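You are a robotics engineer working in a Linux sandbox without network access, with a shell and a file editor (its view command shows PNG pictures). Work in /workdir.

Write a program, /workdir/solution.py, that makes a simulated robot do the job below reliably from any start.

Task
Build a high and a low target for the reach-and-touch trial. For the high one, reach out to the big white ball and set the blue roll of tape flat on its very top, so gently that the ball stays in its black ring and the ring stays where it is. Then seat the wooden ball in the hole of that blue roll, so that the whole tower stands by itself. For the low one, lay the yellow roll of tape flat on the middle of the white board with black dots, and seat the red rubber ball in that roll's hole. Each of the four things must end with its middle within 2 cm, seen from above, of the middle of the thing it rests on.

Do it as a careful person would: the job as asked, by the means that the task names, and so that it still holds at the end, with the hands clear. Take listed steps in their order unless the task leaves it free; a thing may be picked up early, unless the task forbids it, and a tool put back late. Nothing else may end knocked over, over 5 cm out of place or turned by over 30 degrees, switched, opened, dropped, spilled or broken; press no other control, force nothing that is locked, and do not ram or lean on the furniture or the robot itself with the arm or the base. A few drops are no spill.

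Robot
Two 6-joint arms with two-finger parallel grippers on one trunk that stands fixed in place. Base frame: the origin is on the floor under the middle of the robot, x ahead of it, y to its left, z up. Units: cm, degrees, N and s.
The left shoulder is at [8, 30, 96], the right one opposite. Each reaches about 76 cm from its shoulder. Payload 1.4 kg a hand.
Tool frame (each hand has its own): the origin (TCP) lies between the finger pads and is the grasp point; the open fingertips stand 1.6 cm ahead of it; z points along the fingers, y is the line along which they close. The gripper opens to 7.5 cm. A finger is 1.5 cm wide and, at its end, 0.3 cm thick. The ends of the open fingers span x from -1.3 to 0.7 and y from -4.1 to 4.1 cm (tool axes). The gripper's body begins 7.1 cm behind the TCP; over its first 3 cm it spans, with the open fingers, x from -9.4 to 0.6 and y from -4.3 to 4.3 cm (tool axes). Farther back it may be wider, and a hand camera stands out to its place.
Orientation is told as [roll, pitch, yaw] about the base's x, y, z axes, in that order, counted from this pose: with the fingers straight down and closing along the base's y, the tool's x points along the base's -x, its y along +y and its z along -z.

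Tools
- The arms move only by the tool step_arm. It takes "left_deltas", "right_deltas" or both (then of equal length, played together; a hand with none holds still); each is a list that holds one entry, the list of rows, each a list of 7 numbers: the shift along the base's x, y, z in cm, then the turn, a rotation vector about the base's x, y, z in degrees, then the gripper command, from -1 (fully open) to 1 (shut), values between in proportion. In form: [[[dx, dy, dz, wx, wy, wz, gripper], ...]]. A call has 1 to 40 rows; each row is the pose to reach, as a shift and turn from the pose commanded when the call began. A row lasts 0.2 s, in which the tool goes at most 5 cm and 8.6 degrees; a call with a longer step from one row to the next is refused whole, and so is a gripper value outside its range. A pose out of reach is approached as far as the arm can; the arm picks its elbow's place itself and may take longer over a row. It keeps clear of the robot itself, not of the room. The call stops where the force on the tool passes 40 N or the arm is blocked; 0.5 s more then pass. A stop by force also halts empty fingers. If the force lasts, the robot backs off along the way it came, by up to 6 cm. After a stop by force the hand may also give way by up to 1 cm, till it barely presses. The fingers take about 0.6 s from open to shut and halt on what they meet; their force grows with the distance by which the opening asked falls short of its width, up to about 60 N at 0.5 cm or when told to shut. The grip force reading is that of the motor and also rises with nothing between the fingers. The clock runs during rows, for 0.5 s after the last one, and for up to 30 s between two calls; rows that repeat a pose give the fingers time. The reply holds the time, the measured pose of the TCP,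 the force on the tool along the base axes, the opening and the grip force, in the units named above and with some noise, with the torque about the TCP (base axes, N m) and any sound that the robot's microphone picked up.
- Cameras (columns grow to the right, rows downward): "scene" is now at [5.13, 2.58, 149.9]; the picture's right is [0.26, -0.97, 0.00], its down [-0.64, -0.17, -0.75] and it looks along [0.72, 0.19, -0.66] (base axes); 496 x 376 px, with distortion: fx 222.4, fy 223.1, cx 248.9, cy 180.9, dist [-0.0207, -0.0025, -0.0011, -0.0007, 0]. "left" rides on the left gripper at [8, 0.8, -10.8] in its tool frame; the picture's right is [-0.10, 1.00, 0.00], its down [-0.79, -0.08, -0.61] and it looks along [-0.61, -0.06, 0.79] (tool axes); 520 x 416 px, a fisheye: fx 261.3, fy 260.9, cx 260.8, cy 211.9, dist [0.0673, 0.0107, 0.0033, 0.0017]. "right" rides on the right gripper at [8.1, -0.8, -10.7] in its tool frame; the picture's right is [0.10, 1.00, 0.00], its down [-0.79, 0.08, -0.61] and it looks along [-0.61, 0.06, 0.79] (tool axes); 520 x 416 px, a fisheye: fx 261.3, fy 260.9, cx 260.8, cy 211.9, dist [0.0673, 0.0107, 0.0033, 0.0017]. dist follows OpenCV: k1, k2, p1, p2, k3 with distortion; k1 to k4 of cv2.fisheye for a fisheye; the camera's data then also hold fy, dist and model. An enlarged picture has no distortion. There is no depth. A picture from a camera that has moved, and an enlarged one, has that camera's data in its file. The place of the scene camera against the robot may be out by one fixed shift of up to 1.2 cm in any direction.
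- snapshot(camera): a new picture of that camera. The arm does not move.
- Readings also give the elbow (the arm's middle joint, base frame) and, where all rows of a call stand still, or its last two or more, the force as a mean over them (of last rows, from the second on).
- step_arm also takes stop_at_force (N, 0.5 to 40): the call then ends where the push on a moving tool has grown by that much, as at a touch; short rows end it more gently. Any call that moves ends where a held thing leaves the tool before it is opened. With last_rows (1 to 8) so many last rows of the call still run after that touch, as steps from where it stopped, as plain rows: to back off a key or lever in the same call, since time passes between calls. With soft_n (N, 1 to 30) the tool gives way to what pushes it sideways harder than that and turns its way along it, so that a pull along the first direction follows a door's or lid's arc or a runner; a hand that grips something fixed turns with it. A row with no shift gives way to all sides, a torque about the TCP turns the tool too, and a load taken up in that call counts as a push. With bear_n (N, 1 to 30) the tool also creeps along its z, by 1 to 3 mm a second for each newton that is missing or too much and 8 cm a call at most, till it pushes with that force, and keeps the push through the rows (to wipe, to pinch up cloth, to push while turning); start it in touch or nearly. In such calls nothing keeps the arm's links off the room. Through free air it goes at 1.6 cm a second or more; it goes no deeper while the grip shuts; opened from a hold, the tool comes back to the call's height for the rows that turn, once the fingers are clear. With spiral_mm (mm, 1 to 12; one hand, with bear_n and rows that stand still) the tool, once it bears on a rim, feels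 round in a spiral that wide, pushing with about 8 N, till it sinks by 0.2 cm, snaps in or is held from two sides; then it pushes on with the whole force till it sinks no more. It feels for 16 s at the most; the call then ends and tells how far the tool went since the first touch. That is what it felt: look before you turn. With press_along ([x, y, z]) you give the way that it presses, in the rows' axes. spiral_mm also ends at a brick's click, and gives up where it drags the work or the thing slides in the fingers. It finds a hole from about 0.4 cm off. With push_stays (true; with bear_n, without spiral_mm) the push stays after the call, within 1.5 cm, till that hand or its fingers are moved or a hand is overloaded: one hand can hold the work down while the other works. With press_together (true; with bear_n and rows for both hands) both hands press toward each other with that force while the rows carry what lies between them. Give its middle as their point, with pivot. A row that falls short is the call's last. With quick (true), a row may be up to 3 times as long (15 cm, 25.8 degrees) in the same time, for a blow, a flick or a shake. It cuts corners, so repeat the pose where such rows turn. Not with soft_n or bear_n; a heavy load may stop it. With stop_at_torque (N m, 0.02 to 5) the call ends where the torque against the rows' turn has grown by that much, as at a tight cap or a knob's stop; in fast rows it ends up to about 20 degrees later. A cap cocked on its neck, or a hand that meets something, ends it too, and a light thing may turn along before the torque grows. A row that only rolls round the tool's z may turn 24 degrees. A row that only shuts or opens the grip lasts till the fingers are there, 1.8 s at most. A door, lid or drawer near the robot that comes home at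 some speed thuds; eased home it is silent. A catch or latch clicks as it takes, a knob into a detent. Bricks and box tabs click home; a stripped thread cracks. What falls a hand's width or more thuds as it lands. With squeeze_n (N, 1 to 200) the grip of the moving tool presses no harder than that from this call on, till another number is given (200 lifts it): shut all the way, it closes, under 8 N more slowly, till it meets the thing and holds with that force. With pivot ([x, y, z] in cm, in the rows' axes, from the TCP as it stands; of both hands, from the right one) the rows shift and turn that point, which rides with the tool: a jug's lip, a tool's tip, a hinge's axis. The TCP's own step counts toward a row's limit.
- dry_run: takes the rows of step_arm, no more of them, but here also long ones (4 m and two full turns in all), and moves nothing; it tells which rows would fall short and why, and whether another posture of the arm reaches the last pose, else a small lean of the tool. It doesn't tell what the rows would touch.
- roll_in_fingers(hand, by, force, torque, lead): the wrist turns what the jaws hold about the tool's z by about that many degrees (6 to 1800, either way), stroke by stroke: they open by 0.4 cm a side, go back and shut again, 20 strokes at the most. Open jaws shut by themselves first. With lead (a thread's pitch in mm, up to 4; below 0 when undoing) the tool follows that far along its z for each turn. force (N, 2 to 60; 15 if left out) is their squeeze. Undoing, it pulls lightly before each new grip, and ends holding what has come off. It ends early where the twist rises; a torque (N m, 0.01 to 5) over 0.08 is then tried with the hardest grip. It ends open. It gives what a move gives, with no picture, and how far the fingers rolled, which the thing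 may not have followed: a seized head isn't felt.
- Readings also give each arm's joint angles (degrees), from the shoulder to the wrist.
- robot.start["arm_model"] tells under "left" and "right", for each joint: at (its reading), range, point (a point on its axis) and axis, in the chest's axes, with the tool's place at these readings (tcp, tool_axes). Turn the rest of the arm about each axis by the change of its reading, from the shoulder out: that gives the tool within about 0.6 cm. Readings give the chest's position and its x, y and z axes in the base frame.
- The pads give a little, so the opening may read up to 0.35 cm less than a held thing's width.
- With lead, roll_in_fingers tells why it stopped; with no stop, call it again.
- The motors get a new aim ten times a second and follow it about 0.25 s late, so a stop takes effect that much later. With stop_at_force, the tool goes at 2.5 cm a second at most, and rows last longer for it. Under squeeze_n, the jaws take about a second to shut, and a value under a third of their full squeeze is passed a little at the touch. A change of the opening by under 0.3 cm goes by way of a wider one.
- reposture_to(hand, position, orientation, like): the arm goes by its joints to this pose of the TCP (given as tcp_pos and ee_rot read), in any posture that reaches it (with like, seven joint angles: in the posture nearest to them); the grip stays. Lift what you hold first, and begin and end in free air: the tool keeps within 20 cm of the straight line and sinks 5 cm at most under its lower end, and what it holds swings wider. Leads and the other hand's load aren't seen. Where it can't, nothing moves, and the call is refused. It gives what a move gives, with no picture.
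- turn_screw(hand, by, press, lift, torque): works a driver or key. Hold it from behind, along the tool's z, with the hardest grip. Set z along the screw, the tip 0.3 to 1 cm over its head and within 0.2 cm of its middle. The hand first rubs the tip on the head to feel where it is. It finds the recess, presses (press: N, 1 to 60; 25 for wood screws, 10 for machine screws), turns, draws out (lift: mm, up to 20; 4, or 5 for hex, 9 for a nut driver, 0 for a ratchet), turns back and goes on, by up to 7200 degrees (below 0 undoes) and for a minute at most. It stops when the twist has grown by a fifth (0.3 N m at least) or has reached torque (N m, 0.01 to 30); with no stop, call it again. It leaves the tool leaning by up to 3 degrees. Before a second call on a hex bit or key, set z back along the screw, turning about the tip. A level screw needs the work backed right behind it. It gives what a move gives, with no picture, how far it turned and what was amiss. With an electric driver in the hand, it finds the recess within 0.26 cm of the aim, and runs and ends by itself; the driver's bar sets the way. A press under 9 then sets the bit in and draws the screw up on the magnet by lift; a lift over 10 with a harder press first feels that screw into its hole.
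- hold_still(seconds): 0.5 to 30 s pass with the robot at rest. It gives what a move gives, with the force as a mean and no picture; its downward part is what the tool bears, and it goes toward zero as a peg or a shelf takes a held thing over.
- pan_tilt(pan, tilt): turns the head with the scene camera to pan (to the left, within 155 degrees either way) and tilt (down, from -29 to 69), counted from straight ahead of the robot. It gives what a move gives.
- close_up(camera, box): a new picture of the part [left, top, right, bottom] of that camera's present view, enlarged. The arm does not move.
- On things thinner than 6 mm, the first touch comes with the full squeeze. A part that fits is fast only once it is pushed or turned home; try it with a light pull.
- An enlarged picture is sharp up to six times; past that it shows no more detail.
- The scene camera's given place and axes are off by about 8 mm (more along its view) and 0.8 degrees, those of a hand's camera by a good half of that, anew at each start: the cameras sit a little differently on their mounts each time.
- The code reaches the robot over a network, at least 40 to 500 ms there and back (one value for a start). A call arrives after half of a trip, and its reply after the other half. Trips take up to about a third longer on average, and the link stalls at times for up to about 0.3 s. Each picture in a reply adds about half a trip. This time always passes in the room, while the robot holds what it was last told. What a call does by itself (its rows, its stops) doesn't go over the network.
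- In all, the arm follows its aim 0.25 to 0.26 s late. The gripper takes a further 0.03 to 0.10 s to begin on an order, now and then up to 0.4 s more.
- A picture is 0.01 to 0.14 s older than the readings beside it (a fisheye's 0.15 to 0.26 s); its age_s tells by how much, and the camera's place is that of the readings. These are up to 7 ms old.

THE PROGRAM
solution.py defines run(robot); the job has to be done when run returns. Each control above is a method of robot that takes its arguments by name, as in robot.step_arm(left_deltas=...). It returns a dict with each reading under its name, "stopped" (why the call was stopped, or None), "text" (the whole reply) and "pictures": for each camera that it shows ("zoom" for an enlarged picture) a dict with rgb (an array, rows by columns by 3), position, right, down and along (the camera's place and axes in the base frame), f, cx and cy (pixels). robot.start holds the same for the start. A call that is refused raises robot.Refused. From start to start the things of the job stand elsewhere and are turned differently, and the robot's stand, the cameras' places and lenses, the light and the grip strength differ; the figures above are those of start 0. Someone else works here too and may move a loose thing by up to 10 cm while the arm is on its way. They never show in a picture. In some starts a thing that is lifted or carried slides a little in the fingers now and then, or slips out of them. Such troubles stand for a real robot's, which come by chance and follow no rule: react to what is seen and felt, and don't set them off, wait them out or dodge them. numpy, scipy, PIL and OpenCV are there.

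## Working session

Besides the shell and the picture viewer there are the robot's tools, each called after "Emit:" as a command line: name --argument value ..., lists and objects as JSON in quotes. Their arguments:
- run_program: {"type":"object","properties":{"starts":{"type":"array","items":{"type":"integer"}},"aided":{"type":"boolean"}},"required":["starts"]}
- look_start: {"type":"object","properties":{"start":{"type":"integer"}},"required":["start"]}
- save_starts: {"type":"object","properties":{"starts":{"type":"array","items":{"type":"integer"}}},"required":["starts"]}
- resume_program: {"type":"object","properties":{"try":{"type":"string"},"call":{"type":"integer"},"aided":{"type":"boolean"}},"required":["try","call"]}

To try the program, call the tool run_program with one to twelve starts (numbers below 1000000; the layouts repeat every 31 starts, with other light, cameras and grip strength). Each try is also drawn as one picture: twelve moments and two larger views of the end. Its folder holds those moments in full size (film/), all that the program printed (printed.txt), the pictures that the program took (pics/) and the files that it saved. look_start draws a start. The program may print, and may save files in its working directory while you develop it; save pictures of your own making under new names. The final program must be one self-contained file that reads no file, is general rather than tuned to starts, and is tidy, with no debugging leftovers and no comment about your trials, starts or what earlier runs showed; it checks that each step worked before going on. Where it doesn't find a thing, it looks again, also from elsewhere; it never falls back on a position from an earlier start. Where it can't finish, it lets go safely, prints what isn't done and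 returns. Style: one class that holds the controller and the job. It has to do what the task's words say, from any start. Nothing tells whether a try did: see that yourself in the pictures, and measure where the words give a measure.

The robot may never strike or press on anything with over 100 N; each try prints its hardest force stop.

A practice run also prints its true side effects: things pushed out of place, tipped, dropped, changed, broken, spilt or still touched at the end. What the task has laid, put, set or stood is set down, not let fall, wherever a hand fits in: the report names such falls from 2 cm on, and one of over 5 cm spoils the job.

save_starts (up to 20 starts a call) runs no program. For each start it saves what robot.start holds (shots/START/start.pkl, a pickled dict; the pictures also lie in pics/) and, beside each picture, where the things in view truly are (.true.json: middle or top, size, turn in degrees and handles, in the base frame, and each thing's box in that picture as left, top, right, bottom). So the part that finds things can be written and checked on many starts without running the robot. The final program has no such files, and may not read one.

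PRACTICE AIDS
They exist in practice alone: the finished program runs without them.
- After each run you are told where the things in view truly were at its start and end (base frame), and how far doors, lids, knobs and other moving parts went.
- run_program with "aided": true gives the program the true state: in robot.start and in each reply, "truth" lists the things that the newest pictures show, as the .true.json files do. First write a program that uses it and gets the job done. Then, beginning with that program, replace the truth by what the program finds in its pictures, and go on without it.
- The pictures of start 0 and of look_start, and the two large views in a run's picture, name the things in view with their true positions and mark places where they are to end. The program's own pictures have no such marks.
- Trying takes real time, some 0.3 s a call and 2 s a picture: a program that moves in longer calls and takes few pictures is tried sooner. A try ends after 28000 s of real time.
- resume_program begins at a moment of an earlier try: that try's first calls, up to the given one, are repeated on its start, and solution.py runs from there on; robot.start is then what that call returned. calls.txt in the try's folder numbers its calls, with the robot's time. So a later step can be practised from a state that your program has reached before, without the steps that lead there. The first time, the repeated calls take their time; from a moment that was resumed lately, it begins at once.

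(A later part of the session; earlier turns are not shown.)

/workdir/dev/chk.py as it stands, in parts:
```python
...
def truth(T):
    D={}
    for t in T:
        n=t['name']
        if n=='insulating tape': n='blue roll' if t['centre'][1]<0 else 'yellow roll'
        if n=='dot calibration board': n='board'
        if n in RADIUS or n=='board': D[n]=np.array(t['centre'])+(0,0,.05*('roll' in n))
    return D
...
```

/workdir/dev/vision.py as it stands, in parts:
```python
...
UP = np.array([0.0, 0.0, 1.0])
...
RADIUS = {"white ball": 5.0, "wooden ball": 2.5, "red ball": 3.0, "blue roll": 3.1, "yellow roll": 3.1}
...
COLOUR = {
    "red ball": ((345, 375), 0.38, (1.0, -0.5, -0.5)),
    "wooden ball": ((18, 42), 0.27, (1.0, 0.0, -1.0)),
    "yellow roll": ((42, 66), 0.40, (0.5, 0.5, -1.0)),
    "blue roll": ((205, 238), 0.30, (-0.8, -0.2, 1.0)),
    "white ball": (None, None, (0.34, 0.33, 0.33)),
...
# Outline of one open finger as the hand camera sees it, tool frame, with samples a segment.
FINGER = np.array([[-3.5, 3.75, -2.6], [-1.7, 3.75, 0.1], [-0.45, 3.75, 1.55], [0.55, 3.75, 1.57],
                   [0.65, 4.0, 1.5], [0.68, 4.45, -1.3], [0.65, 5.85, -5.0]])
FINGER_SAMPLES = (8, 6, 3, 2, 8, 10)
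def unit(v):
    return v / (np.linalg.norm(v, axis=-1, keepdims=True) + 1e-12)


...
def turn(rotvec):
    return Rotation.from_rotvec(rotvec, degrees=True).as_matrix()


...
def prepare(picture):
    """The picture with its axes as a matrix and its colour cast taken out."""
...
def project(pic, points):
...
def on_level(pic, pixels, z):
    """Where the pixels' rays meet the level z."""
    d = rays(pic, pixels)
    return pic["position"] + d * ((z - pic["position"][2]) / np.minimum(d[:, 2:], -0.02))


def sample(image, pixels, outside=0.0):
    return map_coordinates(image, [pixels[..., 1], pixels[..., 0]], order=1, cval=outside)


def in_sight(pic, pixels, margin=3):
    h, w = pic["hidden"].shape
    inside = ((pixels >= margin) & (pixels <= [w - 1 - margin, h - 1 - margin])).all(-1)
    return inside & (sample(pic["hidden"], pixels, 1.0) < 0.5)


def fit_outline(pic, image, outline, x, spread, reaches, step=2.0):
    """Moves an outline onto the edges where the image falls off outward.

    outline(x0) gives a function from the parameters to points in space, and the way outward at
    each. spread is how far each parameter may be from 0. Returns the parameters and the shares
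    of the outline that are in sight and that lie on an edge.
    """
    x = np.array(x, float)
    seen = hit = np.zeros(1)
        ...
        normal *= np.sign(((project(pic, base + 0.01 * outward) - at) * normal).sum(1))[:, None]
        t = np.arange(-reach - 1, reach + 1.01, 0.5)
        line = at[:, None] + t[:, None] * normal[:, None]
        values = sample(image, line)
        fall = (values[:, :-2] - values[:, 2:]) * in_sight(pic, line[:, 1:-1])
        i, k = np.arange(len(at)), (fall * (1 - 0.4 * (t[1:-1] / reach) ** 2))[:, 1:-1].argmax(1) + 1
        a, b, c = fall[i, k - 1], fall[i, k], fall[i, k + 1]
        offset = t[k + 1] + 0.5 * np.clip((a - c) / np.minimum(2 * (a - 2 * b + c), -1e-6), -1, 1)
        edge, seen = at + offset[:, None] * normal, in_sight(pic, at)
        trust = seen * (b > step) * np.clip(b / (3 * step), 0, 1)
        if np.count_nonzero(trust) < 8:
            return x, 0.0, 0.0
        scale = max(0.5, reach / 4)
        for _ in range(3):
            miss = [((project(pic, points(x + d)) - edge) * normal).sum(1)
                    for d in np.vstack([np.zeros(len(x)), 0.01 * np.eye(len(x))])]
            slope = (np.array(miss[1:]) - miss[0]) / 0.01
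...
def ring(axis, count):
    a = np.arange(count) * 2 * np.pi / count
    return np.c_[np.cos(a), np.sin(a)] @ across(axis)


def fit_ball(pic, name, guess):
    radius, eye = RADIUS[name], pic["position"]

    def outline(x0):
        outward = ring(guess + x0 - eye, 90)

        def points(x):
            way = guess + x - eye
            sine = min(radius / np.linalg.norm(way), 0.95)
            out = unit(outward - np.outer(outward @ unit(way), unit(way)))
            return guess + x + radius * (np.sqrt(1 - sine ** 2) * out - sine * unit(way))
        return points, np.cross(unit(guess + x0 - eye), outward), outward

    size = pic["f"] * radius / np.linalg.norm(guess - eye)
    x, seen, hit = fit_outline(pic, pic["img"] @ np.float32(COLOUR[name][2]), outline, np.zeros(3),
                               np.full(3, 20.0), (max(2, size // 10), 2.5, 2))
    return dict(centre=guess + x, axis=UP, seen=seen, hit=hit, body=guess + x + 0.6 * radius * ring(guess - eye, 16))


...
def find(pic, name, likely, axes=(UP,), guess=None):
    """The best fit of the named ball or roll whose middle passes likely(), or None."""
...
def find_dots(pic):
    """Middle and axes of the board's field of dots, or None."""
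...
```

Emit:
run_program --starts '[4,13,9,3,27,8]' --aided true

```text
start 4: the program ran to its end; ended at 9 s after 7 calls; force stops 0; side effects: none; picture: runs/006_start4/film.png
truly, at the start (base frame, cm): insulating tape middle [64.4, -25.8, 85.9], turned -133.0 degrees; white ball middle [76.0, -27.0, 90.2], turned -90.0 degrees; wooden ball middle [50.0, -12.0, 87.5], turned -90.0 degrees; insulating tape middle [57.5, 15.1, 85.9], turned 99.0 degrees; dot calibration board middle [59.0, -2.0, 85.3], turned -90.0 degrees; red ball middle [47.0, 15.0, 88.0], turned -90.0 degrees; touch probe middle [51.0, 48.9, 86.0], turned -90.0 degrees; turntable switch middle [67.2, 32.0, 90.5], turned to -25.0 degrees (shut -25.0, open 25.0); speed dial middle [67.8, 17.0, 91.0], turned to -50.0 degrees (shut -50.0, open 50.0); rubber ball ring middle [76.0, -27.0, 85.7], turned -90.0 degrees; zero button middle [67.9, -6.5, 90.9], slid to -0.0 (shut 0.0, open 0.4); touch meter switch middle [68.3, 2.8, 91.0], turned to 25.0 degrees (shut -25.0, open 25.0); reset button middle [78.0, 43.5, 89.9], slid to -0.0 (shut 0.0, open 0.4); roll timer switch middle [77.3, 50.5, 90.0], turned to -25.0 degrees (shut -25.0, open 25.0); turntable platter middle [82.5, 23.2, 90.6], turned to 0.0 degrees (shut 0.0, open 360.0)
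truly, at the end (base frame, cm): insulating tape middle [64.4, -25.8, 85.9], turned -133.0 degrees; white ball middle [76.0, -27.0, 90.2], turned -90.0 degrees; wooden ball middle [50.0, -12.0, 87.5], turned -90.0 degrees; insulating tape middle [57.5, 15.1, 85.9], turned 99.0 degrees; dot calibration board middle [59.0, -2.0, 85.3], turned -90.0 degrees; red ball middle [47.0, 15.0, 88.0], turned -90.0 degrees; touch probe middle [51.0, 48.9, 86.0], turned -90.0 degrees; turntable switch middle [67.2, 32.0, 90.5], turned to -25.0 degrees (shut -25.0, open 25.0)
truly, parts that move: turntable switch turns from -25 (shut) to 25 (open) degrees: -25 at the start, -25 to -25 on the way, -25 at the end; speed dial turns from -50 (shut) to 50 (open) degrees: -50 at the start, -50 to -50 on the way, -50 at the end; zero button slides from 0 (shut) to 4 (open) mm: -0 at the start, -0 to -0 on the way, -0 at the end; touch meter switch turns from -25 (shut) to 25 (open) degrees: 25 at the start, 25 to 25 on the way, 25 at the end; reset button slides from 0 (shut) to 4 (open) mm: -0 at the start, -0 to -0 on the way, -0 at the end; roll timer switch turns from -25 (shut) to 25 (open) degrees: -25 at the start, -25 to -25 on the way, -25 at the end; turntable platter turns from 0 (shut) to 360 (open) degrees: 0 at the start, 0 to 0 on the way, 0 at the end

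start 13: the program ran to its end; ended at 8 s after 7 calls; force stops 0; side effects: none; picture: runs/006_start13/film.png
truly, at the start (base frame, cm): insulating tape middle [61.5, -5.7, 85.9], turned -68.0 degrees; white ball middle [66.0, -17.0, 90.2], turned -90.0 degrees; wooden ball middle [40.0, -2.0, 87.5], turned -90.0 degrees; insulating tape middle [49.2, 21.9, 85.9], turned 56.0 degrees; dot calibration board middle [49.0, 8.0, 85.3], turned -90.0 degrees; red ball middle [37.0, 25.0, 88.0], turned -90.0 degrees; speed dial middle [57.8, 27.0, 91.0], turned to -50.0 degrees (shut -50.0, open 50.0); rubber ball ring middle [66.0, -17.0, 85.7], turned -90.0 degrees; touch meter switch middle [58.3, 12.8, 91.0], turned to 25.0 degrees (shut -25.0, open 25.0); touch probe middle [41.0, 58.9, 86.0], turned -90.0 degrees; zero button middle [57.9, 3.5, 90.9], slid to -0.0 (shut 0.0, open 0.4); turntable platter middle [72.5, 33.2, 90.6], turned to 0.0 degrees (shut 0.0, open 360.0); reset button middle [68.0, 53.5, 89.9], slid to -0.0 (shut 0.0, open 0.4)
truly, at the end (base frame, cm): insulating tape middle [61.5, -5.7, 85.9], turned -68.0 degrees; white ball middle [66.0, -17.0, 90.2], turned -90.0 degrees; wooden ball middle [40.0, -2.0, 87.5], turned -90.0 degrees; insulating tape middle [49.2, 21.9, 85.9], turned 56.0 degrees; dot calibration board middle [49.0, 8.0, 85.3], turned -90.0 degrees; red ball middle [37.0, 25.0, 88.0], turned -90.0 degrees; touch probe middle [41.0, 58.9, 86.0], turned -90.0 degrees; turntable switch middle [57.2, 42.0, 90.5], turned to -25.0 degrees (shut -25.0, open 25.0); speed dial middle [57.8, 27.0, 91.0], turned to -50.0 degrees (shut -50.0, open 50.0); reset button middle [68.0, 53.5, 89.9], slid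 to -0.0 (shut 0.0, open 0.4); roll timer switch middle [67.3, 60.5, 90.0], turned to -25.0 degrees (shut -25.0, open 25.0); touch meter switch middle [58.3, 12.8, 91.0], turned to 25.0 degrees (shut -25.0, open 25.0); turntable platter middle [72.5, 33.2, 90.6], turned to 0.0 degrees (shut 0.0, open 360.0)
truly, parts that move: speed dial turns from -50 (shut) to 50 (open) degrees: -50 at the start, -50 to -50 on the way, -50 at the end; touch meter switch turns from -25 (shut) to 25 (open) degrees: 25 at the start, 25 to 25 on the way, 25 at the end; zero button slides from 0 (shut) to 4 (open) mm: -0 at the start, -0 to -0 on the way, -0 at the end; turntable platter turns from 0 (shut) to 360 (open) degrees: 0 at the start, 0 to 0 on the way, 0 at the end; reset button slides from 0 (shut) to 4 (open) mm: -0 at the start, -0 to -0 on the way, -0 at the end; roll timer switch turns from -25 (shut) to 25 (open) degrees: -25 at the start, -25 to -25 on the way, -25 at the end; turntable switch turns from -25 (shut) to 25 (open) degrees: -25 at the start, -25 to -25 on the way, -25 at the end

start 9: the program ran to its end; ended at 8 s after 7 calls; force stops 0; side effects: none; picture: runs/006_start9/film.png
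truly, at the start (base frame, cm): insulating tape middle [55.9, -12.1, 85.9], turned 85.0 degrees; white ball middle [66.0, -22.0, 90.2], turned -90.0 degrees; wooden ball middle [40.0, -7.0, 87.5], turned -90.0 degrees; insulating tape middle [52.3, 16.6, 85.9], turned -169.0 degrees; dot calibration board middle [49.0, 3.0, 85.3], turned -90.0 degrees; red ball middle [37.0, 20.0, 88.0], turned -90.0 degrees; speed dial middle [57.8, 22.0, 91.0], turned to -50.0 degrees (shut -50.0, open 50.0); rubber ball ring middle [66.0, -22.0, 85.7], turned -90.0 degrees; touch meter switch middle [58.3, 7.8, 91.0], turned to 25.0 degrees (shut -25.0, open 25.0); touch probe middle [41.0, 53.9, 86.0], turned -90.0 degrees; turntable platter middle [72.5, 28.2, 90.6], turned to 0.0 degrees (shut 0.0, open 360.0); zero button middle [57.9, -1.5, 90.9], slid to -0.0 (shut 0.0, open 0.4); reset button middle [68.0, 48.5, 89.9], slid to -0.0 (shut 0.0, open 0.4); roll timer switch middle [67.3, 55.5, 90.0], turned to -25.0 degrees (shut -25.0, open 25.0); touch meter cup middle [71.0, 3.0, 92.0], slid to 0.0 (shut -0.1, open 0.6)
truly, at the end (base frame, cm): insulating tape middle [55.9, -12.1, 85.9], turned 85.0 degrees; white ball middle [66.0, -22.0, 90.2], turned -90.0 degrees; wooden ball middle [40.0, -7.0, 87.5], turned -90.0 degrees; insulating tape middle [52.3, 16.6, 85.9], turned -169.0 degrees; dot calibration board middle [49.0, 3.0, 85.3], turned -90.0 degrees; red ball middle [37.0, 20.0, 88.0], turned -90.0 degrees; touch probe middle [41.0, 53.9, 86.0], turned -90.0 degrees; turntable switch middle [57.2, 37.0, 90.5], turned to -25.0 degrees (shut -25.0, open 25.0); speed dial middle [57.8, 22.0, 91.0], turned to -50.0 degrees (shut -50.0, open 50.0); reset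 button middle [68.0, 48.5, 89.9], slid to -0.0 (shut 0.0, open 0.4); roll timer switch middle [67.3, 55.5, 90.0], turned to -25.0 degrees (shut -25.0, open 25.0)
truly, parts that move: speed dial turns from -50 (shut) to 50 (open) degrees: -50 at the start, -50 to -50 on the way, -50 at the end; touch meter switch turns from -25 (shut) to 25 (open) degrees: 25 at the start, 25 to 25 on the way, 25 at the end; turntable platter turns from 0 (shut) to 360 (open) degrees: 0 at the start, 0 to 0 on the way, 0 at the end; zero button slides from 0 (shut) to 4 (open) mm: -0 at the start, -0 to -0 on the way, -0 at the end; reset button slides from 0 (shut) to 4 (open) mm: -0 at the start, -0 to -0 on the way, -0 at the end; roll timer switch turns from -25 (shut) to 25 (open) degrees: -25 at the start, -25 to -25 on the way, -25 at the end; touch meter cup slides from -1 (shut) to 6 (open) mm: 0 at the start, 0 to 0 on the way, 0 at the end; turntable switch turns from -25 (shut) to 25 (open) degrees: -25 at the start, -25 to -25 on the way, -25 at the end

start 3: the program ran to its end; ended at 9 s after 7 calls; force stops 0; side effects: none; picture: runs/006_start3/film.png
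truly, at the start (base frame, cm): insulating tape middle [57.9, -15.9, 85.9], turned 53.0 degrees; white ball middle [71.0, -17.0, 90.2], turned -90.0 degrees; wooden ball middle [45.0, -2.0, 87.5], turned -90.0 degrees; insulating tape middle [56.1, 25.3, 85.9], turned 173.0 degrees; dot calibration board middle [54.0, 8.0, 85.3], turned -90.0 degrees; red ball middle [42.0, 25.0, 88.0], turned -90.0 degrees; speed dial middle [62.8, 27.0, 91.0], turned to -50.0 degrees (shut -50.0, open 50.0); turntable switch middle [62.2, 42.0, 90.5], turned to -25.0 degrees (shut -25.0, open 25.0); rubber ball ring middle [71.0, -17.0, 85.7], turned -90.0 degrees; touch probe middle [46.0, 58.9, 86.0], turned -90.0 degrees; touch meter switch middle [63.3, 12.8, 91.0], turned to 25.0 degrees (shut -25.0, open 25.0); zero button middle [62.9, 3.5, 90.9], slid to -0.0 (shut 0.0, open 0.4)
truly, at the end (base frame, cm): insulating tape middle [57.9, -15.9, 85.9], turned 53.0 degrees; white ball middle [71.0, -17.0, 90.2], turned -90.0 degrees; wooden ball middle [45.0, -2.0, 87.5], turned -90.0 degrees; insulating tape middle [56.1, 25.3, 85.9], turned 173.0 degrees; dot calibration board middle [54.0, 8.0, 85.3], turned -90.0 degrees; red ball middle [42.0, 25.0, 88.0], turned -90.0 degrees; touch probe middle [46.0, 58.9, 86.0], turned -90.0 degrees; turntable switch middle [62.2, 42.0, 90.5], turned to -25.0 degrees (shut -25.0, open 25.0); speed dial middle [62.8, 27.0, 91.0], turned to -50.0 degrees (shut -50.0, open 50.0); reset button middle [73.0, 53.5, 89.9], slid to -0.0 (shut 0.0, open 0.4)
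truly, parts that move: speed dial turns from -50 (shut) to 50 (open) degrees: -50 at the start, -50 to -50 on the way, -50 at the end; turntable switch turns from -25 (shut) to 25 (open) degrees: -25 at the start, -25 to -25 on the way, -25 at the end; touch meter switch turns from -25 (shut) to 25 (open) degrees: 25 at the start, 25 to 25 on the way, 25 at the end; zero button slides from 0 (shut) to 4 (open) mm: -0 at the start, -0 to -0 on the way, -0 at the end; reset button slides from 0 (shut) to 4 (open) mm: -0 at the start, -0 to -0 on the way, -0 at the end

start 27: the program ran to its end; ended at 10 s after 7 calls; force stops 0; side effects: none; picture: runs/006_start27/film.png
truly, at the start (base frame, cm): insulating tape middle [45.9, -21.3, 85.9], turned -154.0 degrees; white ball middle [66.0, -27.0, 90.2], turned -90.0 degrees; wooden ball middle [40.0, -12.0, 87.5], turned -90.0 degrees; insulating tape middle [49.8, 13.5, 85.9], turned -45.0 degrees; dot calibration board middle [49.0, -2.0, 85.3], turned -90.0 degrees; red ball middle [37.0, 15.0, 88.0], turned -90.0 degrees; turntable switch middle [57.2, 32.0, 90.5], turned to -25.0 degrees (shut -25.0, open 25.0); speed dial middle [57.8, 17.0, 91.0], turned to -50.0 degrees (shut -50.0, open 50.0); touch probe middle [41.0, 48.9, 86.0], turned -90.0 degrees; rubber ball ring middle [66.0, -27.0, 85.7], turned -90.0 degrees; zero button middle [57.9, -6.5, 90.9], slid to -0.0 (shut 0.0, open 0.4); reset button middle [68.0, 43.5, 89.9], slid to -0.0 (shut 0.0, open 0.4); touch meter switch middle [58.3, 2.8, 91.0], turned to 25.0 degrees (shut -25.0, open 25.0); turntable platter middle [72.5, 23.2, 90.6], turned to 0.0 degrees (shut 0.0, open 360.0); roll timer switch middle [67.3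, 50.5, 90.0], turned to -25.0 degrees (shut -25.0, open 25.0); touch meter cup middle [71.0, -2.0, 92.0], slid to 0.0 (shut -0.1, open 0.6)
truly, at the end (base frame, cm): insulating tape middle [45.9, -21.3, 85.9], turned -154.0 degrees; white ball middle [66.0, -27.0, 90.2], turned -90.0 degrees; wooden ball middle [40.0, -12.0, 87.5], turned -90.0 degrees; insulating tape middle [49.8, 13.5, 85.9], turned -45.0 degrees; dot calibration board middle [49.0, -2.0, 85.3], turned -90.0 degrees; red ball middle [37.0, 15.0, 88.0], turned -90.0 degrees; touch probe middle [41.0, 48.9, 86.0], turned -90.0 degrees; turntable switch middle [57.2, 32.0, 90.5], turned to -25.0 degrees (shut -25.0, open 25.0); roll timer switch middle [67.3, 50.5, 90.0], turned to -25.0 degrees (shut -25.0, open 25.0); reset button middle [68.0, 43.5, 89.9], slid to -0.0 (shut 0.0, open 0.4); blue ball middle [60.2, 72.5, 88.2], turned -90.0 degrees; speed dial middle [57.8, 17.0, 91.0], turned to -50.0 degrees (shut -50.0, open 50.0); rubber ball ring middle [66.0, -27.0, 85.7], turned -90.0 degrees
truly, parts that move: turntable switch turns from -25 (shut) to 25 (open) degrees: -25 at the start, -25 to -25 on the way, -25 at the end; speed dial turns from -50 (shut) to 50 (open) degrees: -50 at the start, -50 to -50 on the way, -50 at the end; zero button slides from 0 (shut) to 4 (open) mm: -0 at the start, -0 to -0 on the way, -0 at the end; reset button slides from 0 (shut) to 4 (open) mm: -0 at the start, -0 to -0 on the way, -0 at the end; touch meter switch turns from -25 (shut) to 25 (open) degrees: 25 at the start, 25 to 25 on the way, 25 at the end; turntable platter turns from 0 (shut) to 360 (open) degrees: 0 at the start, 0 to 0 on the way, 0 at the end; roll timer switch turns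 from -25 (shut) to 25 (open) degrees: -25 at the start, -25 to -25 on the way, -25 at the end; touch meter cup slides from -1 (shut) to 6 (open) mm: 0 at the start, 0 to 0 on the way, 0 at the end

start 8: the program ran to its end; ended at 9 s after 7 calls; force stops 0; side effects: none; picture: runs/006_start8/film.png
truly, at the start (base frame, cm): insulating tape middle [43.7, -14.5, 85.9], turned 88.0 degrees; white ball middle [66.0, -17.0, 90.2], turned -90.0 degrees; wooden ball middle [40.0, -2.0, 87.5], turned -90.0 degrees; insulating tape middle [38.5, 13.6, 85.9], turned 6.0 degrees; dot calibration board middle [49.0, 8.0, 85.3], turned -90.0 degrees; red ball middle [37.0, 25.0, 88.0], turned -90.0 degrees; speed dial middle [57.8, 27.0, 91.0], turned to -50.0 degrees (shut -50.0, open 50.0); rubber ball ring middle [66.0, -17.0, 85.7], turned -90.0 degrees; touch meter switch middle [58.3, 12.8, 91.0], turned to 25.0 degrees (shut -25.0, open 25.0); touch probe middle [41.0, 58.9, 86.0], turned -90.0 degrees; zero button middle [57.9, 3.5, 90.9], slid to -0.0 (shut 0.0, open 0.4); turntable platter middle [72.5, 33.2, 90.6], turned to 0.0 degrees (shut 0.0, open 360.0); reset button middle [68.0, 53.5, 89.9], slid to -0.0 (shut 0.0, open 0.4)
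truly, at the end (base frame, cm): insulating tape middle [43.7, -14.5, 85.9], turned 88.0 degrees; white ball middle [66.0, -17.0, 90.2], turned -90.0 degrees; wooden ball middle [40.0, -2.0, 87.5], turned -90.0 degrees; insulating tape middle [38.5, 13.6, 85.9], turned 6.0 degrees; dot calibration board middle [49.0, 8.0, 85.3], turned -90.0 degrees; red ball middle [37.0, 25.0, 88.0], turned -90.0 degrees; touch probe middle [41.0, 58.9, 86.0], turned -90.0 degrees; turntable switch middle [57.2, 42.0, 90.5], turned to -25.0 degrees (shut -25.0, open 25.0); speed dial middle [57.8, 27.0, 91.0], turned to -50.0 degrees (shut -50.0, open 50.0); reset button middle [68.0, 53.5, 89.9], slid to -0.0 (shut 0.0, open 0.4); roll timer switch middle [67.3, 60.5, 90.0], turned to -25.0 degrees (shut -25.0, open 25.0); touch meter switch middle [58.3, 12.8, 91.0], turned to 25.0 degrees (shut -25.0, open 25.0); turntable platter middle [72.5, 33.2, 90.6], turned to 0.0 degrees (shut 0.0, open 360.0)
truly, parts that move: speed dial turns from -50 (shut) to 50 (open) degrees: -50 at the start, -50 to -50 on the way, -50 at the end; touch meter switch turns from -25 (shut) to 25 (open) degrees: 25 at the start, 25 to 25 on the way, 25 at the end; zero button slides from 0 (shut) to 4 (open) mm: -0 at the start, -0 to -0 on the way, -0 at the end; turntable platter turns from 0 (shut) to 360 (open) degrees: 0 at the start, 0 to 0 on the way, 0 at the end; reset button slides from 0 (shut) to 4 (open) mm: -0 at the start, -0 to -0 on the way, -0 at the end; roll timer switch turns from -25 (shut) to 25 (open) degrees: -25 at the start, -25 to -25 on the way, -25 at the end; turntable switch turns from -25 (shut) to 25 (open) degrees: -25 at the start, -25 to -25 on the way, -25 at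 the end
```

```bash
cd /workdir/dev; cat > table.py <<'E'
from vision import *
# The plan of the table: cells of CELL cm, the first of them at CORNER.
CELL, CORNER, CELLS = 0.25, np.array([15.0, -60.0]), (360, 460)


def cell_of(points):
    """Column and row of the plan under the points."""
    return ((points[..., :2] - CORNER) / CELL)[..., ::-1]


def disc(radius):
    return cv2.getStructuringElement(cv2.MORPH_ELLIPSE, (2 * int(radius / CELL) + 1,) * 2)


def depth_in(mask):
    """Distance from each cell to the mask's border in cm, below zero outside the mask."""
    inside, outside = (cv2.distanceTransform(m.astype(np.uint8), cv2.DIST_L2, 5) for m in (mask > 0, mask == 0))
    return CELL * (inside - outside)


def table_plan(pic, level, loose, dbg=None):
    """Maps of the distance from the table's edge and from the apparatus that stands on it.

    loose lists, for each loose thing, points that span it."""
    ground = np.dstack([np.moveaxis(np.indices(CELLS), 0, 2) * CELL + CORNER, np.full(CELLS, level)])
    pixels = project(pic, ground)
    plan = np.dstack([sample(pic["img"][..., c], pixels) for c in range(3)])
    plan = cv2.morphologyEx(plan, cv2.MORPH_OPEN, disc(0.75))
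    shade = cv2.GaussianBlur(np.log(plan.mean(2) + 10), (0, 0), 1.2)
    slope = np.hypot(*np.gradient(shade)) / CELL
    covered = np.zeros(CELLS, np.uint8)
    for points in loose:
        spots = np.vstack([points, on_level(pic, project(pic, points), level)])
        cv2.fillConvexPoly(covered, cv2.convexHull(cell_of(spots).astype(np.int32)), 1)
    even = cv2.morphologyEx((slope < 0.08).astype(np.uint8), cv2.MORPH_OPEN, disc(0.75))
    count, labels = cv2.connectedComponents(even & (1 - covered), connectivity=4)
    around = (cv2.dilate(covered, disc(3)) > covered) & (labels > 0)
    tone = np.median(shade[around])
    bare = np.zeros(CELLS, np.uint8)
    for label in np.flatnonzero(np.bincount(labels[around], minlength=count) * CELL ** 2 > 12):
        if abs(np.median(shade[labels == label]) - tone) < 0.15:
            bare[labels == label] = 1
    bare = cv2.dilate(bare, disc(0.5))
    top = cv2.fillConvexPoly(np.zeros(CELLS, np.uint8), cv2.convexHull(cv2.findNonZero(bare)), 1)
    fixed = cv2.morphologyEx(top & (1 - bare) & (1 - cv2.dilate(covered, disc(0.5))), cv2.MORPH_OPEN,
                             np.ones((int(8 / CELL) + 1,) * 2, np.uint8))
    if dbg is not None: dbg.update(plan=plan,slope=slope,bare=bare,top=top,fixed=fixed)
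    return depth_in(top), -depth_in(fixed)
E
cat > chk3.py <<'E'
from table import *
import pickle,glob
np.set_printoptions(precision=1,suppress=True,linewidth=220)
ims=[]
for f in sorted(glob.glob('../runs/006*/log.pkl')):
    log=pickle.load(open(f,'rb'));P=prepare(log[-1][1]['pictures']['zoom'])
    F={c:find(P,c,lambda p,k:abs(p[2]-88)<10*k and abs(p[1])<55 and 20<p[0]<100) for c in RADIUS}
    print(f,{k:v and v['centre'] for k,v in F.items()})
    T={t['name']:np.array(t['centre']) for t in log[0][1]['truth']}
    H={'white ball':5.2,'wooden ball':2.5,'red ball':3,'blue roll':.95,'yellow roll':.95}
    C={k:on_level(P,project(P,v['centre']),85+H[k])[0] for k,v in F.items()}
    b=T['dot calibration board']+C['wooden ball']-T['wooden ball']
    loose=[c+RADIUS[k]*np.vstack([ring(UP,16),ring(c-P['position'],16)]) for k,c in C.items()]+[b+np.array([[5.5*i,7.5*j,.3] for i in(1,-1) for j in (1,-1)])]
    D={};table_plan(P,85,loose,D)
    im=np.clip(D['plan'][...,::-1]*1.3,0,255).astype(np.uint8).copy()
    for k,c in(('bare',(0,255,0)),('top',(255,0,0)),('fixed',(0,0,255))): cv2.drawContours(im,cv2.findContours(D[k],cv2.RETR_LIST,1)[0],-1,c)
    ims+=[im[::-1,::-1],cv2.cvtColor(np.clip(D['slope']*1000,0,255).astype(np.uint8),cv2.COLOR_GRAY2BGR)[::-1,::-1]]
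cv2.imwrite('../pics/a.png',np.vstack([np.hstack(ims[i:i+4]) for i in range(0,12,4)]))
E
time python3 chk3.py
```

```text
../runs/006_start13/log.pkl {'white ball': array([ 69.1, -16.4,  88.8]), 'wooden ball': array([43.7, -1.6, 84.5]), 'red ball': array([40.1, 25.9, 85.7]), 'blue roll': array([65.6, -5.1, 83.4]), 'yellow roll': array([52. , 22.6, 84.3])}
../runs/006_start27/log.pkl {'white ball': array([ 64.9, -26.7,  89.7]), 'wooden ball': array([ 39.6, -11.8,  85.7]), 'red ball': array([36.3, 15.9, 86.7]), 'blue roll': array([ 45.3, -21.2,  84.5]), 'yellow roll': array([49.2, 14.2, 84.7])}
../runs/006_start3/log.pkl {'white ball': array([ 70.5, -18.7,  91.2]), 'wooden ball': array([45.4, -3.4, 87.2]), 'red ball': array([42.2, 24. , 88. ]), 'blue roll': array([ 58.2, -17.7,  86. ]), 'yellow roll': array([56.1, 23.9, 86.4])}
../runs/006_start4/log.pkl {'white ball': array([ 75.8, -28.9,  88.8]), 'wooden ball': array([ 51.1, -13.7,  84.8]), 'red ball': array([47.9, 14. , 85.9]), 'blue roll': array([ 65.3, -28.1,  83.4]), 'yellow roll': array([58.2, 13.8, 84.1])}
../runs/006_start8/log.pkl {'white ball': array([ 65.5, -17.3,  90.9]), 'wooden ball': array([40. , -2.4, 87. ]), 'red ball': array([36.6, 25.1, 87.9]), 'blue roll': array([ 43.5, -15. ,  86. ]), 'yellow roll': array([37.9, 13.4, 86.4])}
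../runs/006_start9/log.pkl {'white ball': array([ 66.4, -23.4,  90.5]), 'wooden ball': array([40.8, -8.6, 86.4]), 'red ball': array([37.4, 19. , 87. ]), 'blue roll': array([ 57.2, -13.7,  85. ]), 'yellow roll': array([52.7, 15.5, 85.6])}
real	0m1.305s
user	0m2.017s
sys	0m0.086s
```

View /workdir/pics/a.png

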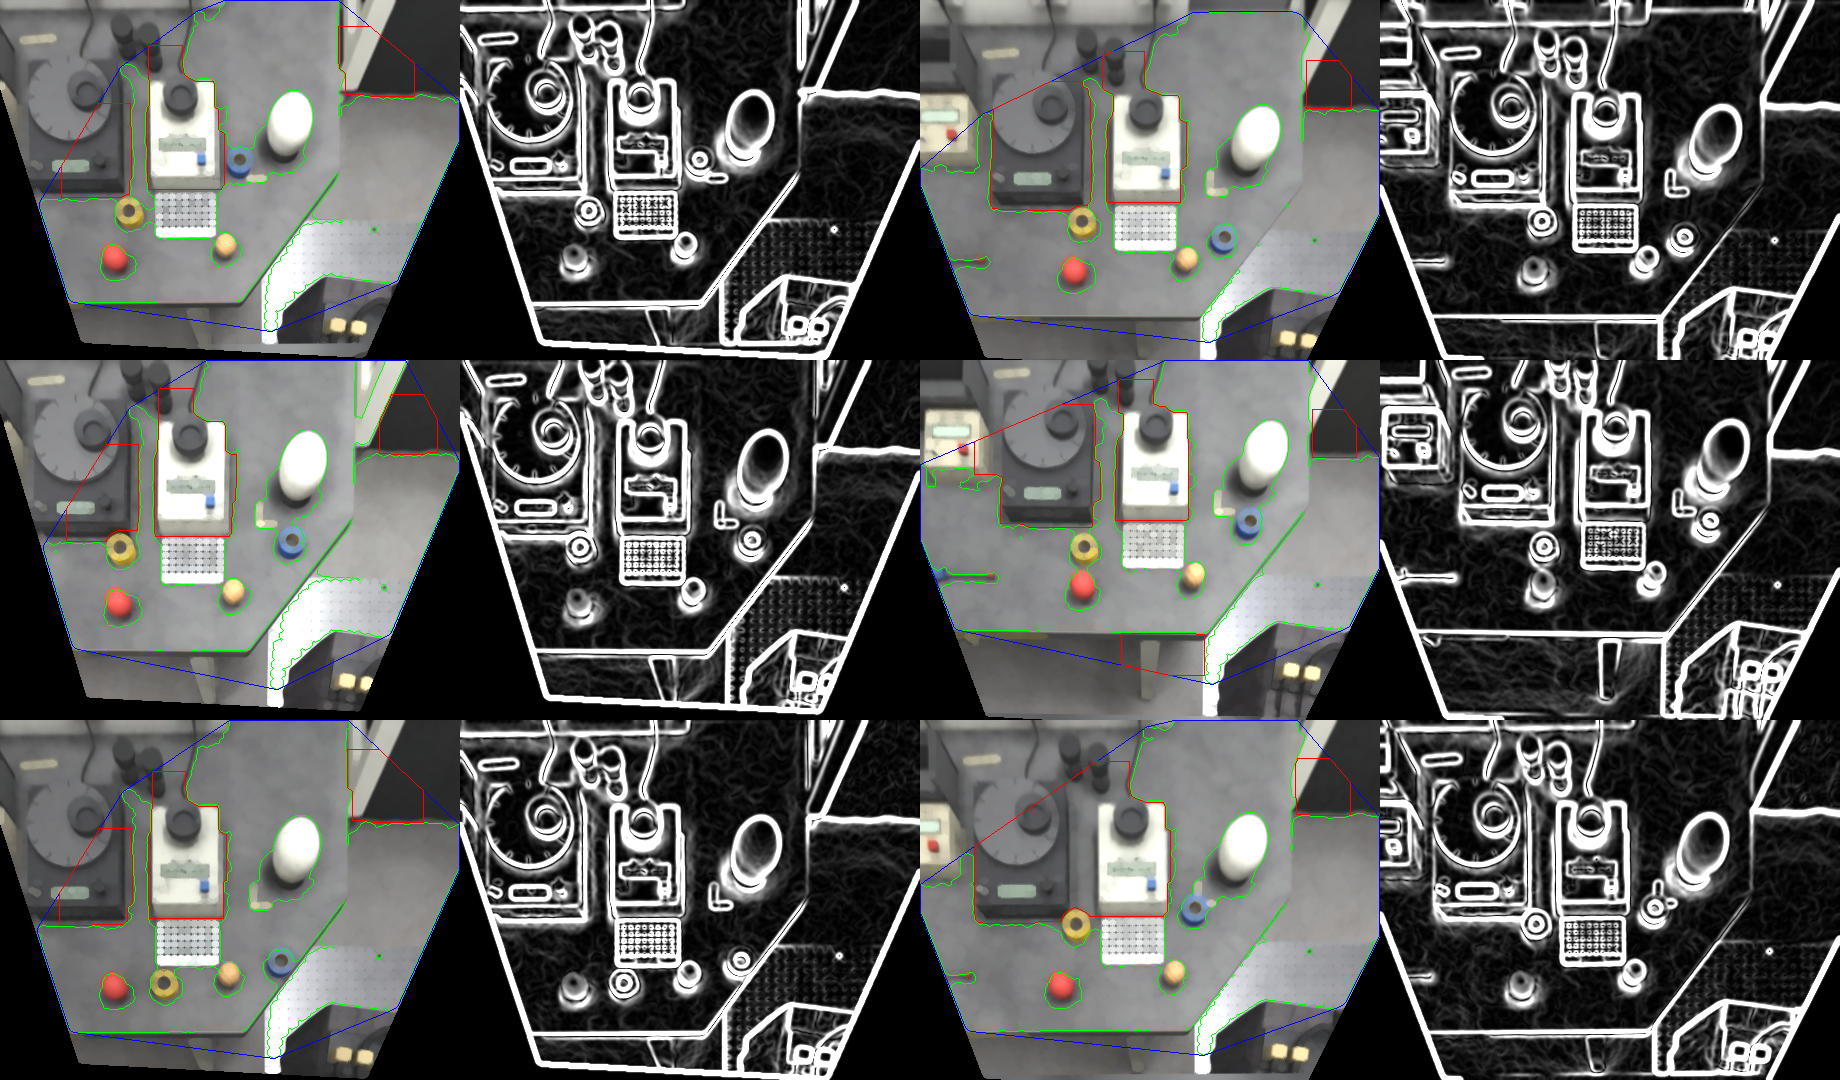

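```bash
cd /workdir/dev; python3 - <<'E'
s=open('vision.py').read()
s=s.replace('''FINGER = np.array([[-3.5, 3.75, -2.6], [-1.7, 3.75, 0.1], [-0.45, 3.75, 1.55], [0.55, 3.75, 1.57],
                   [0.65, 4.0, 1.5], [0.68, 4.45, -1.3], [0.65, 5.85, -5.0]])''','''FINGER = np.array([[-3.6, 3.75, -2.65], [-1.8, 3.75, 0.12], [-0.54, 3.75, 1.5], [0.48, 3.75, 1.51],
                   [0.66, 3.93, 1.34], [0.73, 4.39, -1.43], [0.7, 5.92, -5.06]])''')
s=s.replace("edge, seen = at + offset[:, None] * normal, in_sight(pic, at)","edge, seen = at + (offset[:, None] + shaded) * normal, in_sight(pic, at)").replace("reaches, step=2.0):","reaches, step=2.0, shaded=0.0):")
s=s.replace("np.full(3, 20.0), (max(2, size // 10), 2.5, 2))","np.full(3, 20.0), (max(2, size // 10), 2.5, 2), shaded=0.3)")
open('vision.py','w').write(s)
E
cat > chk4.py <<'E'
from kin import *
from vision import *
import vision
np.set_printoptions(precision=2,suppress=True,linewidth=220)
exec(open('chk.py').read().split("OUT=[]")[0])
for s in (0,4,5,6):
    log=pickle.load(open(f'../runs/005_start{s}/log.pkl','rb'));T=truth(log[0][1]['truth']);F={}
    for n,r,t in log:
        if n=='close_up':
            P=prepare(r['pictures']['zoom'])
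            c=min(T,key=lambda k:np.linalg.norm(project(P,T[k])-[248,187]))
            F[c]=f=find_dots(P) if c=='board' else find(P,c,lambda p,k:np.linalg.norm(p-T[c])<6*k)
            if c=='board':
                t=np.arange(-9,9,.02);out=[]
                for a,b,o in((0,1,.82),(1,0,4.95)):
                    v=np.gradient(sample(P['img'].mean(2),project(P,f['centre']+o*f['axes'][:,b]+np.outer(t,f['axes'][:,a]))))
                    m=np.abs(t)>(7,4.8)[a];out+=[t[(v*m*(np.abs(t)<(8,6.3)[a])).argmax()],t[(v*m*(np.abs(t)<(8,6.3)[a])).argmin()]]
                print('board edges',np.array(out),f['axes'][:,1])
            if 'roll' in c:
                t=np.arange(1.2,2.5,.01);e=ring(f['axis'],64)
                px=project(P,f['centre']+.95*f['axis']+t[:,None,None]*e)
                g=np.gradient(sample(P['img'].mean(2),px).mean(1));k=np.gradient(sample(P['img']@np.float32(COLOUR[c][2]),px).mean(1))
                print(c,'hole',t[(g*(t<1.85)).argmax()].round(2),'core',t[k.argmax()].round(2))
    K=[k for k in F if k!='board'];eye=P['position']
    def res(x):
        r=[]
        for k in K:
            d=turn(x[:3])@(F[k]['centre']-eye);e=eye+x[3:]+d-T[k];u=unit(d);r+=[(e-u*(e@u))/.03,[e@u/.25]]
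        return np.concatenate(r)
    x=least_squares(res,np.zeros(6)).x;print(s,x)
    for k in F: print('   ',k,eye+x[3:]+turn(x[:3])@(F[k]['centre']-eye)-T[k],np.degrees(turn(x[:3])@F[k]['axis'])[:2]*('ball' not in k))
E
python3 chk4.py
```

```text
blue roll hole 1.72 core 2.03
yellow roll hole 1.72 core 2.03
board edges [-7.48  7.46 -4.98  6.04] [-1.  0.  0.]
0 [ 0.4   0.04  0.17 -0.55 -0.6  -0.58]
    blue roll [ 0.1  -0.04 -0.13] [-0.78  0.15]
    white ball [-0.19  0.06  0.16] [ 0. -0.]
    wooden ball [-0.06  0.02  0.09] [ 0. -0.]
    yellow roll [ 0.08  0.03 -0.1 ] [-0.53 -0.24]
    board [0.51 0.01 0.27] [0.14 0.  ]
    red ball [-0.19 -0.12  0.31] [ 0. -0.]
blue roll hole 1.72 core 2.03
yellow roll hole 1.72 core 2.03
board edges [-7.52  7.48 -4.94  6.02] [-1.    0.02  0.01]
4 [ 0.27 -0.7   0.93 -0.4   0.28  0.36]
    blue roll [ 0.08 -0.04 -0.11] [-0.24  0.31]
    white ball [-0.14  0.06  0.13] [-0. -0.]
    wooden ball [-0.    0.    0.01] [-0. -0.]
    yellow roll [ 0.08  0.01 -0.1 ] [-0.64 -0.17]
    board [0.5  0.01 0.24] [ 0.1  -0.05]
    red ball [-0.16 -0.05  0.23] [-0. -0.]
blue roll hole 1.71 core 2.02
yellow roll hole 1.71 core 2.03
board edges [-7.5   7.5  -4.96  5.98] [-1.   -0.01 -0.01]
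5 [ 0.5   0.5  -0.4   0.73  0.52 -0.64]
    blue roll [ 0.03  0.01 -0.05] [-1.15  0.06]
    white ball [-0.15  0.05  0.15] [ 0. -0.]
    wooden ball [-0.06  0.    0.1 ] [ 0. -0.]
    yellow roll [-0.02 -0.02  0.02] [-0.57 -0.34]
    board [ 0.48 -0.01  0.28] [ 0.06 -0.  ]
    red ball [-0.16 -0.14  0.31] [ 0. -0.]
blue roll hole 1.72 core 2.03
yellow roll hole 1.72 core 2.02
board edges [-7.5   7.48 -5.    6.  ] [-1.   -0.    0.01]
6 [-0.31 -0.37 -0.24  1.82 -0.27 -1.63]
    blue roll [ 0.03 -0.01 -0.06] [-0.43  0.35]
    white ball [-0.15  0.05  0.15] [-0.  0.]
    wooden ball [-0.04  0.01  0.09] [-0.  0.]
    yellow roll [ 0.03  0.02 -0.03] [-1.1 -0.5]
    board [ 0.47 -0.01  0.27] [0.13 0.13]
    red ball [-0.17 -0.14  0.3 ] [-0.  0.]
```

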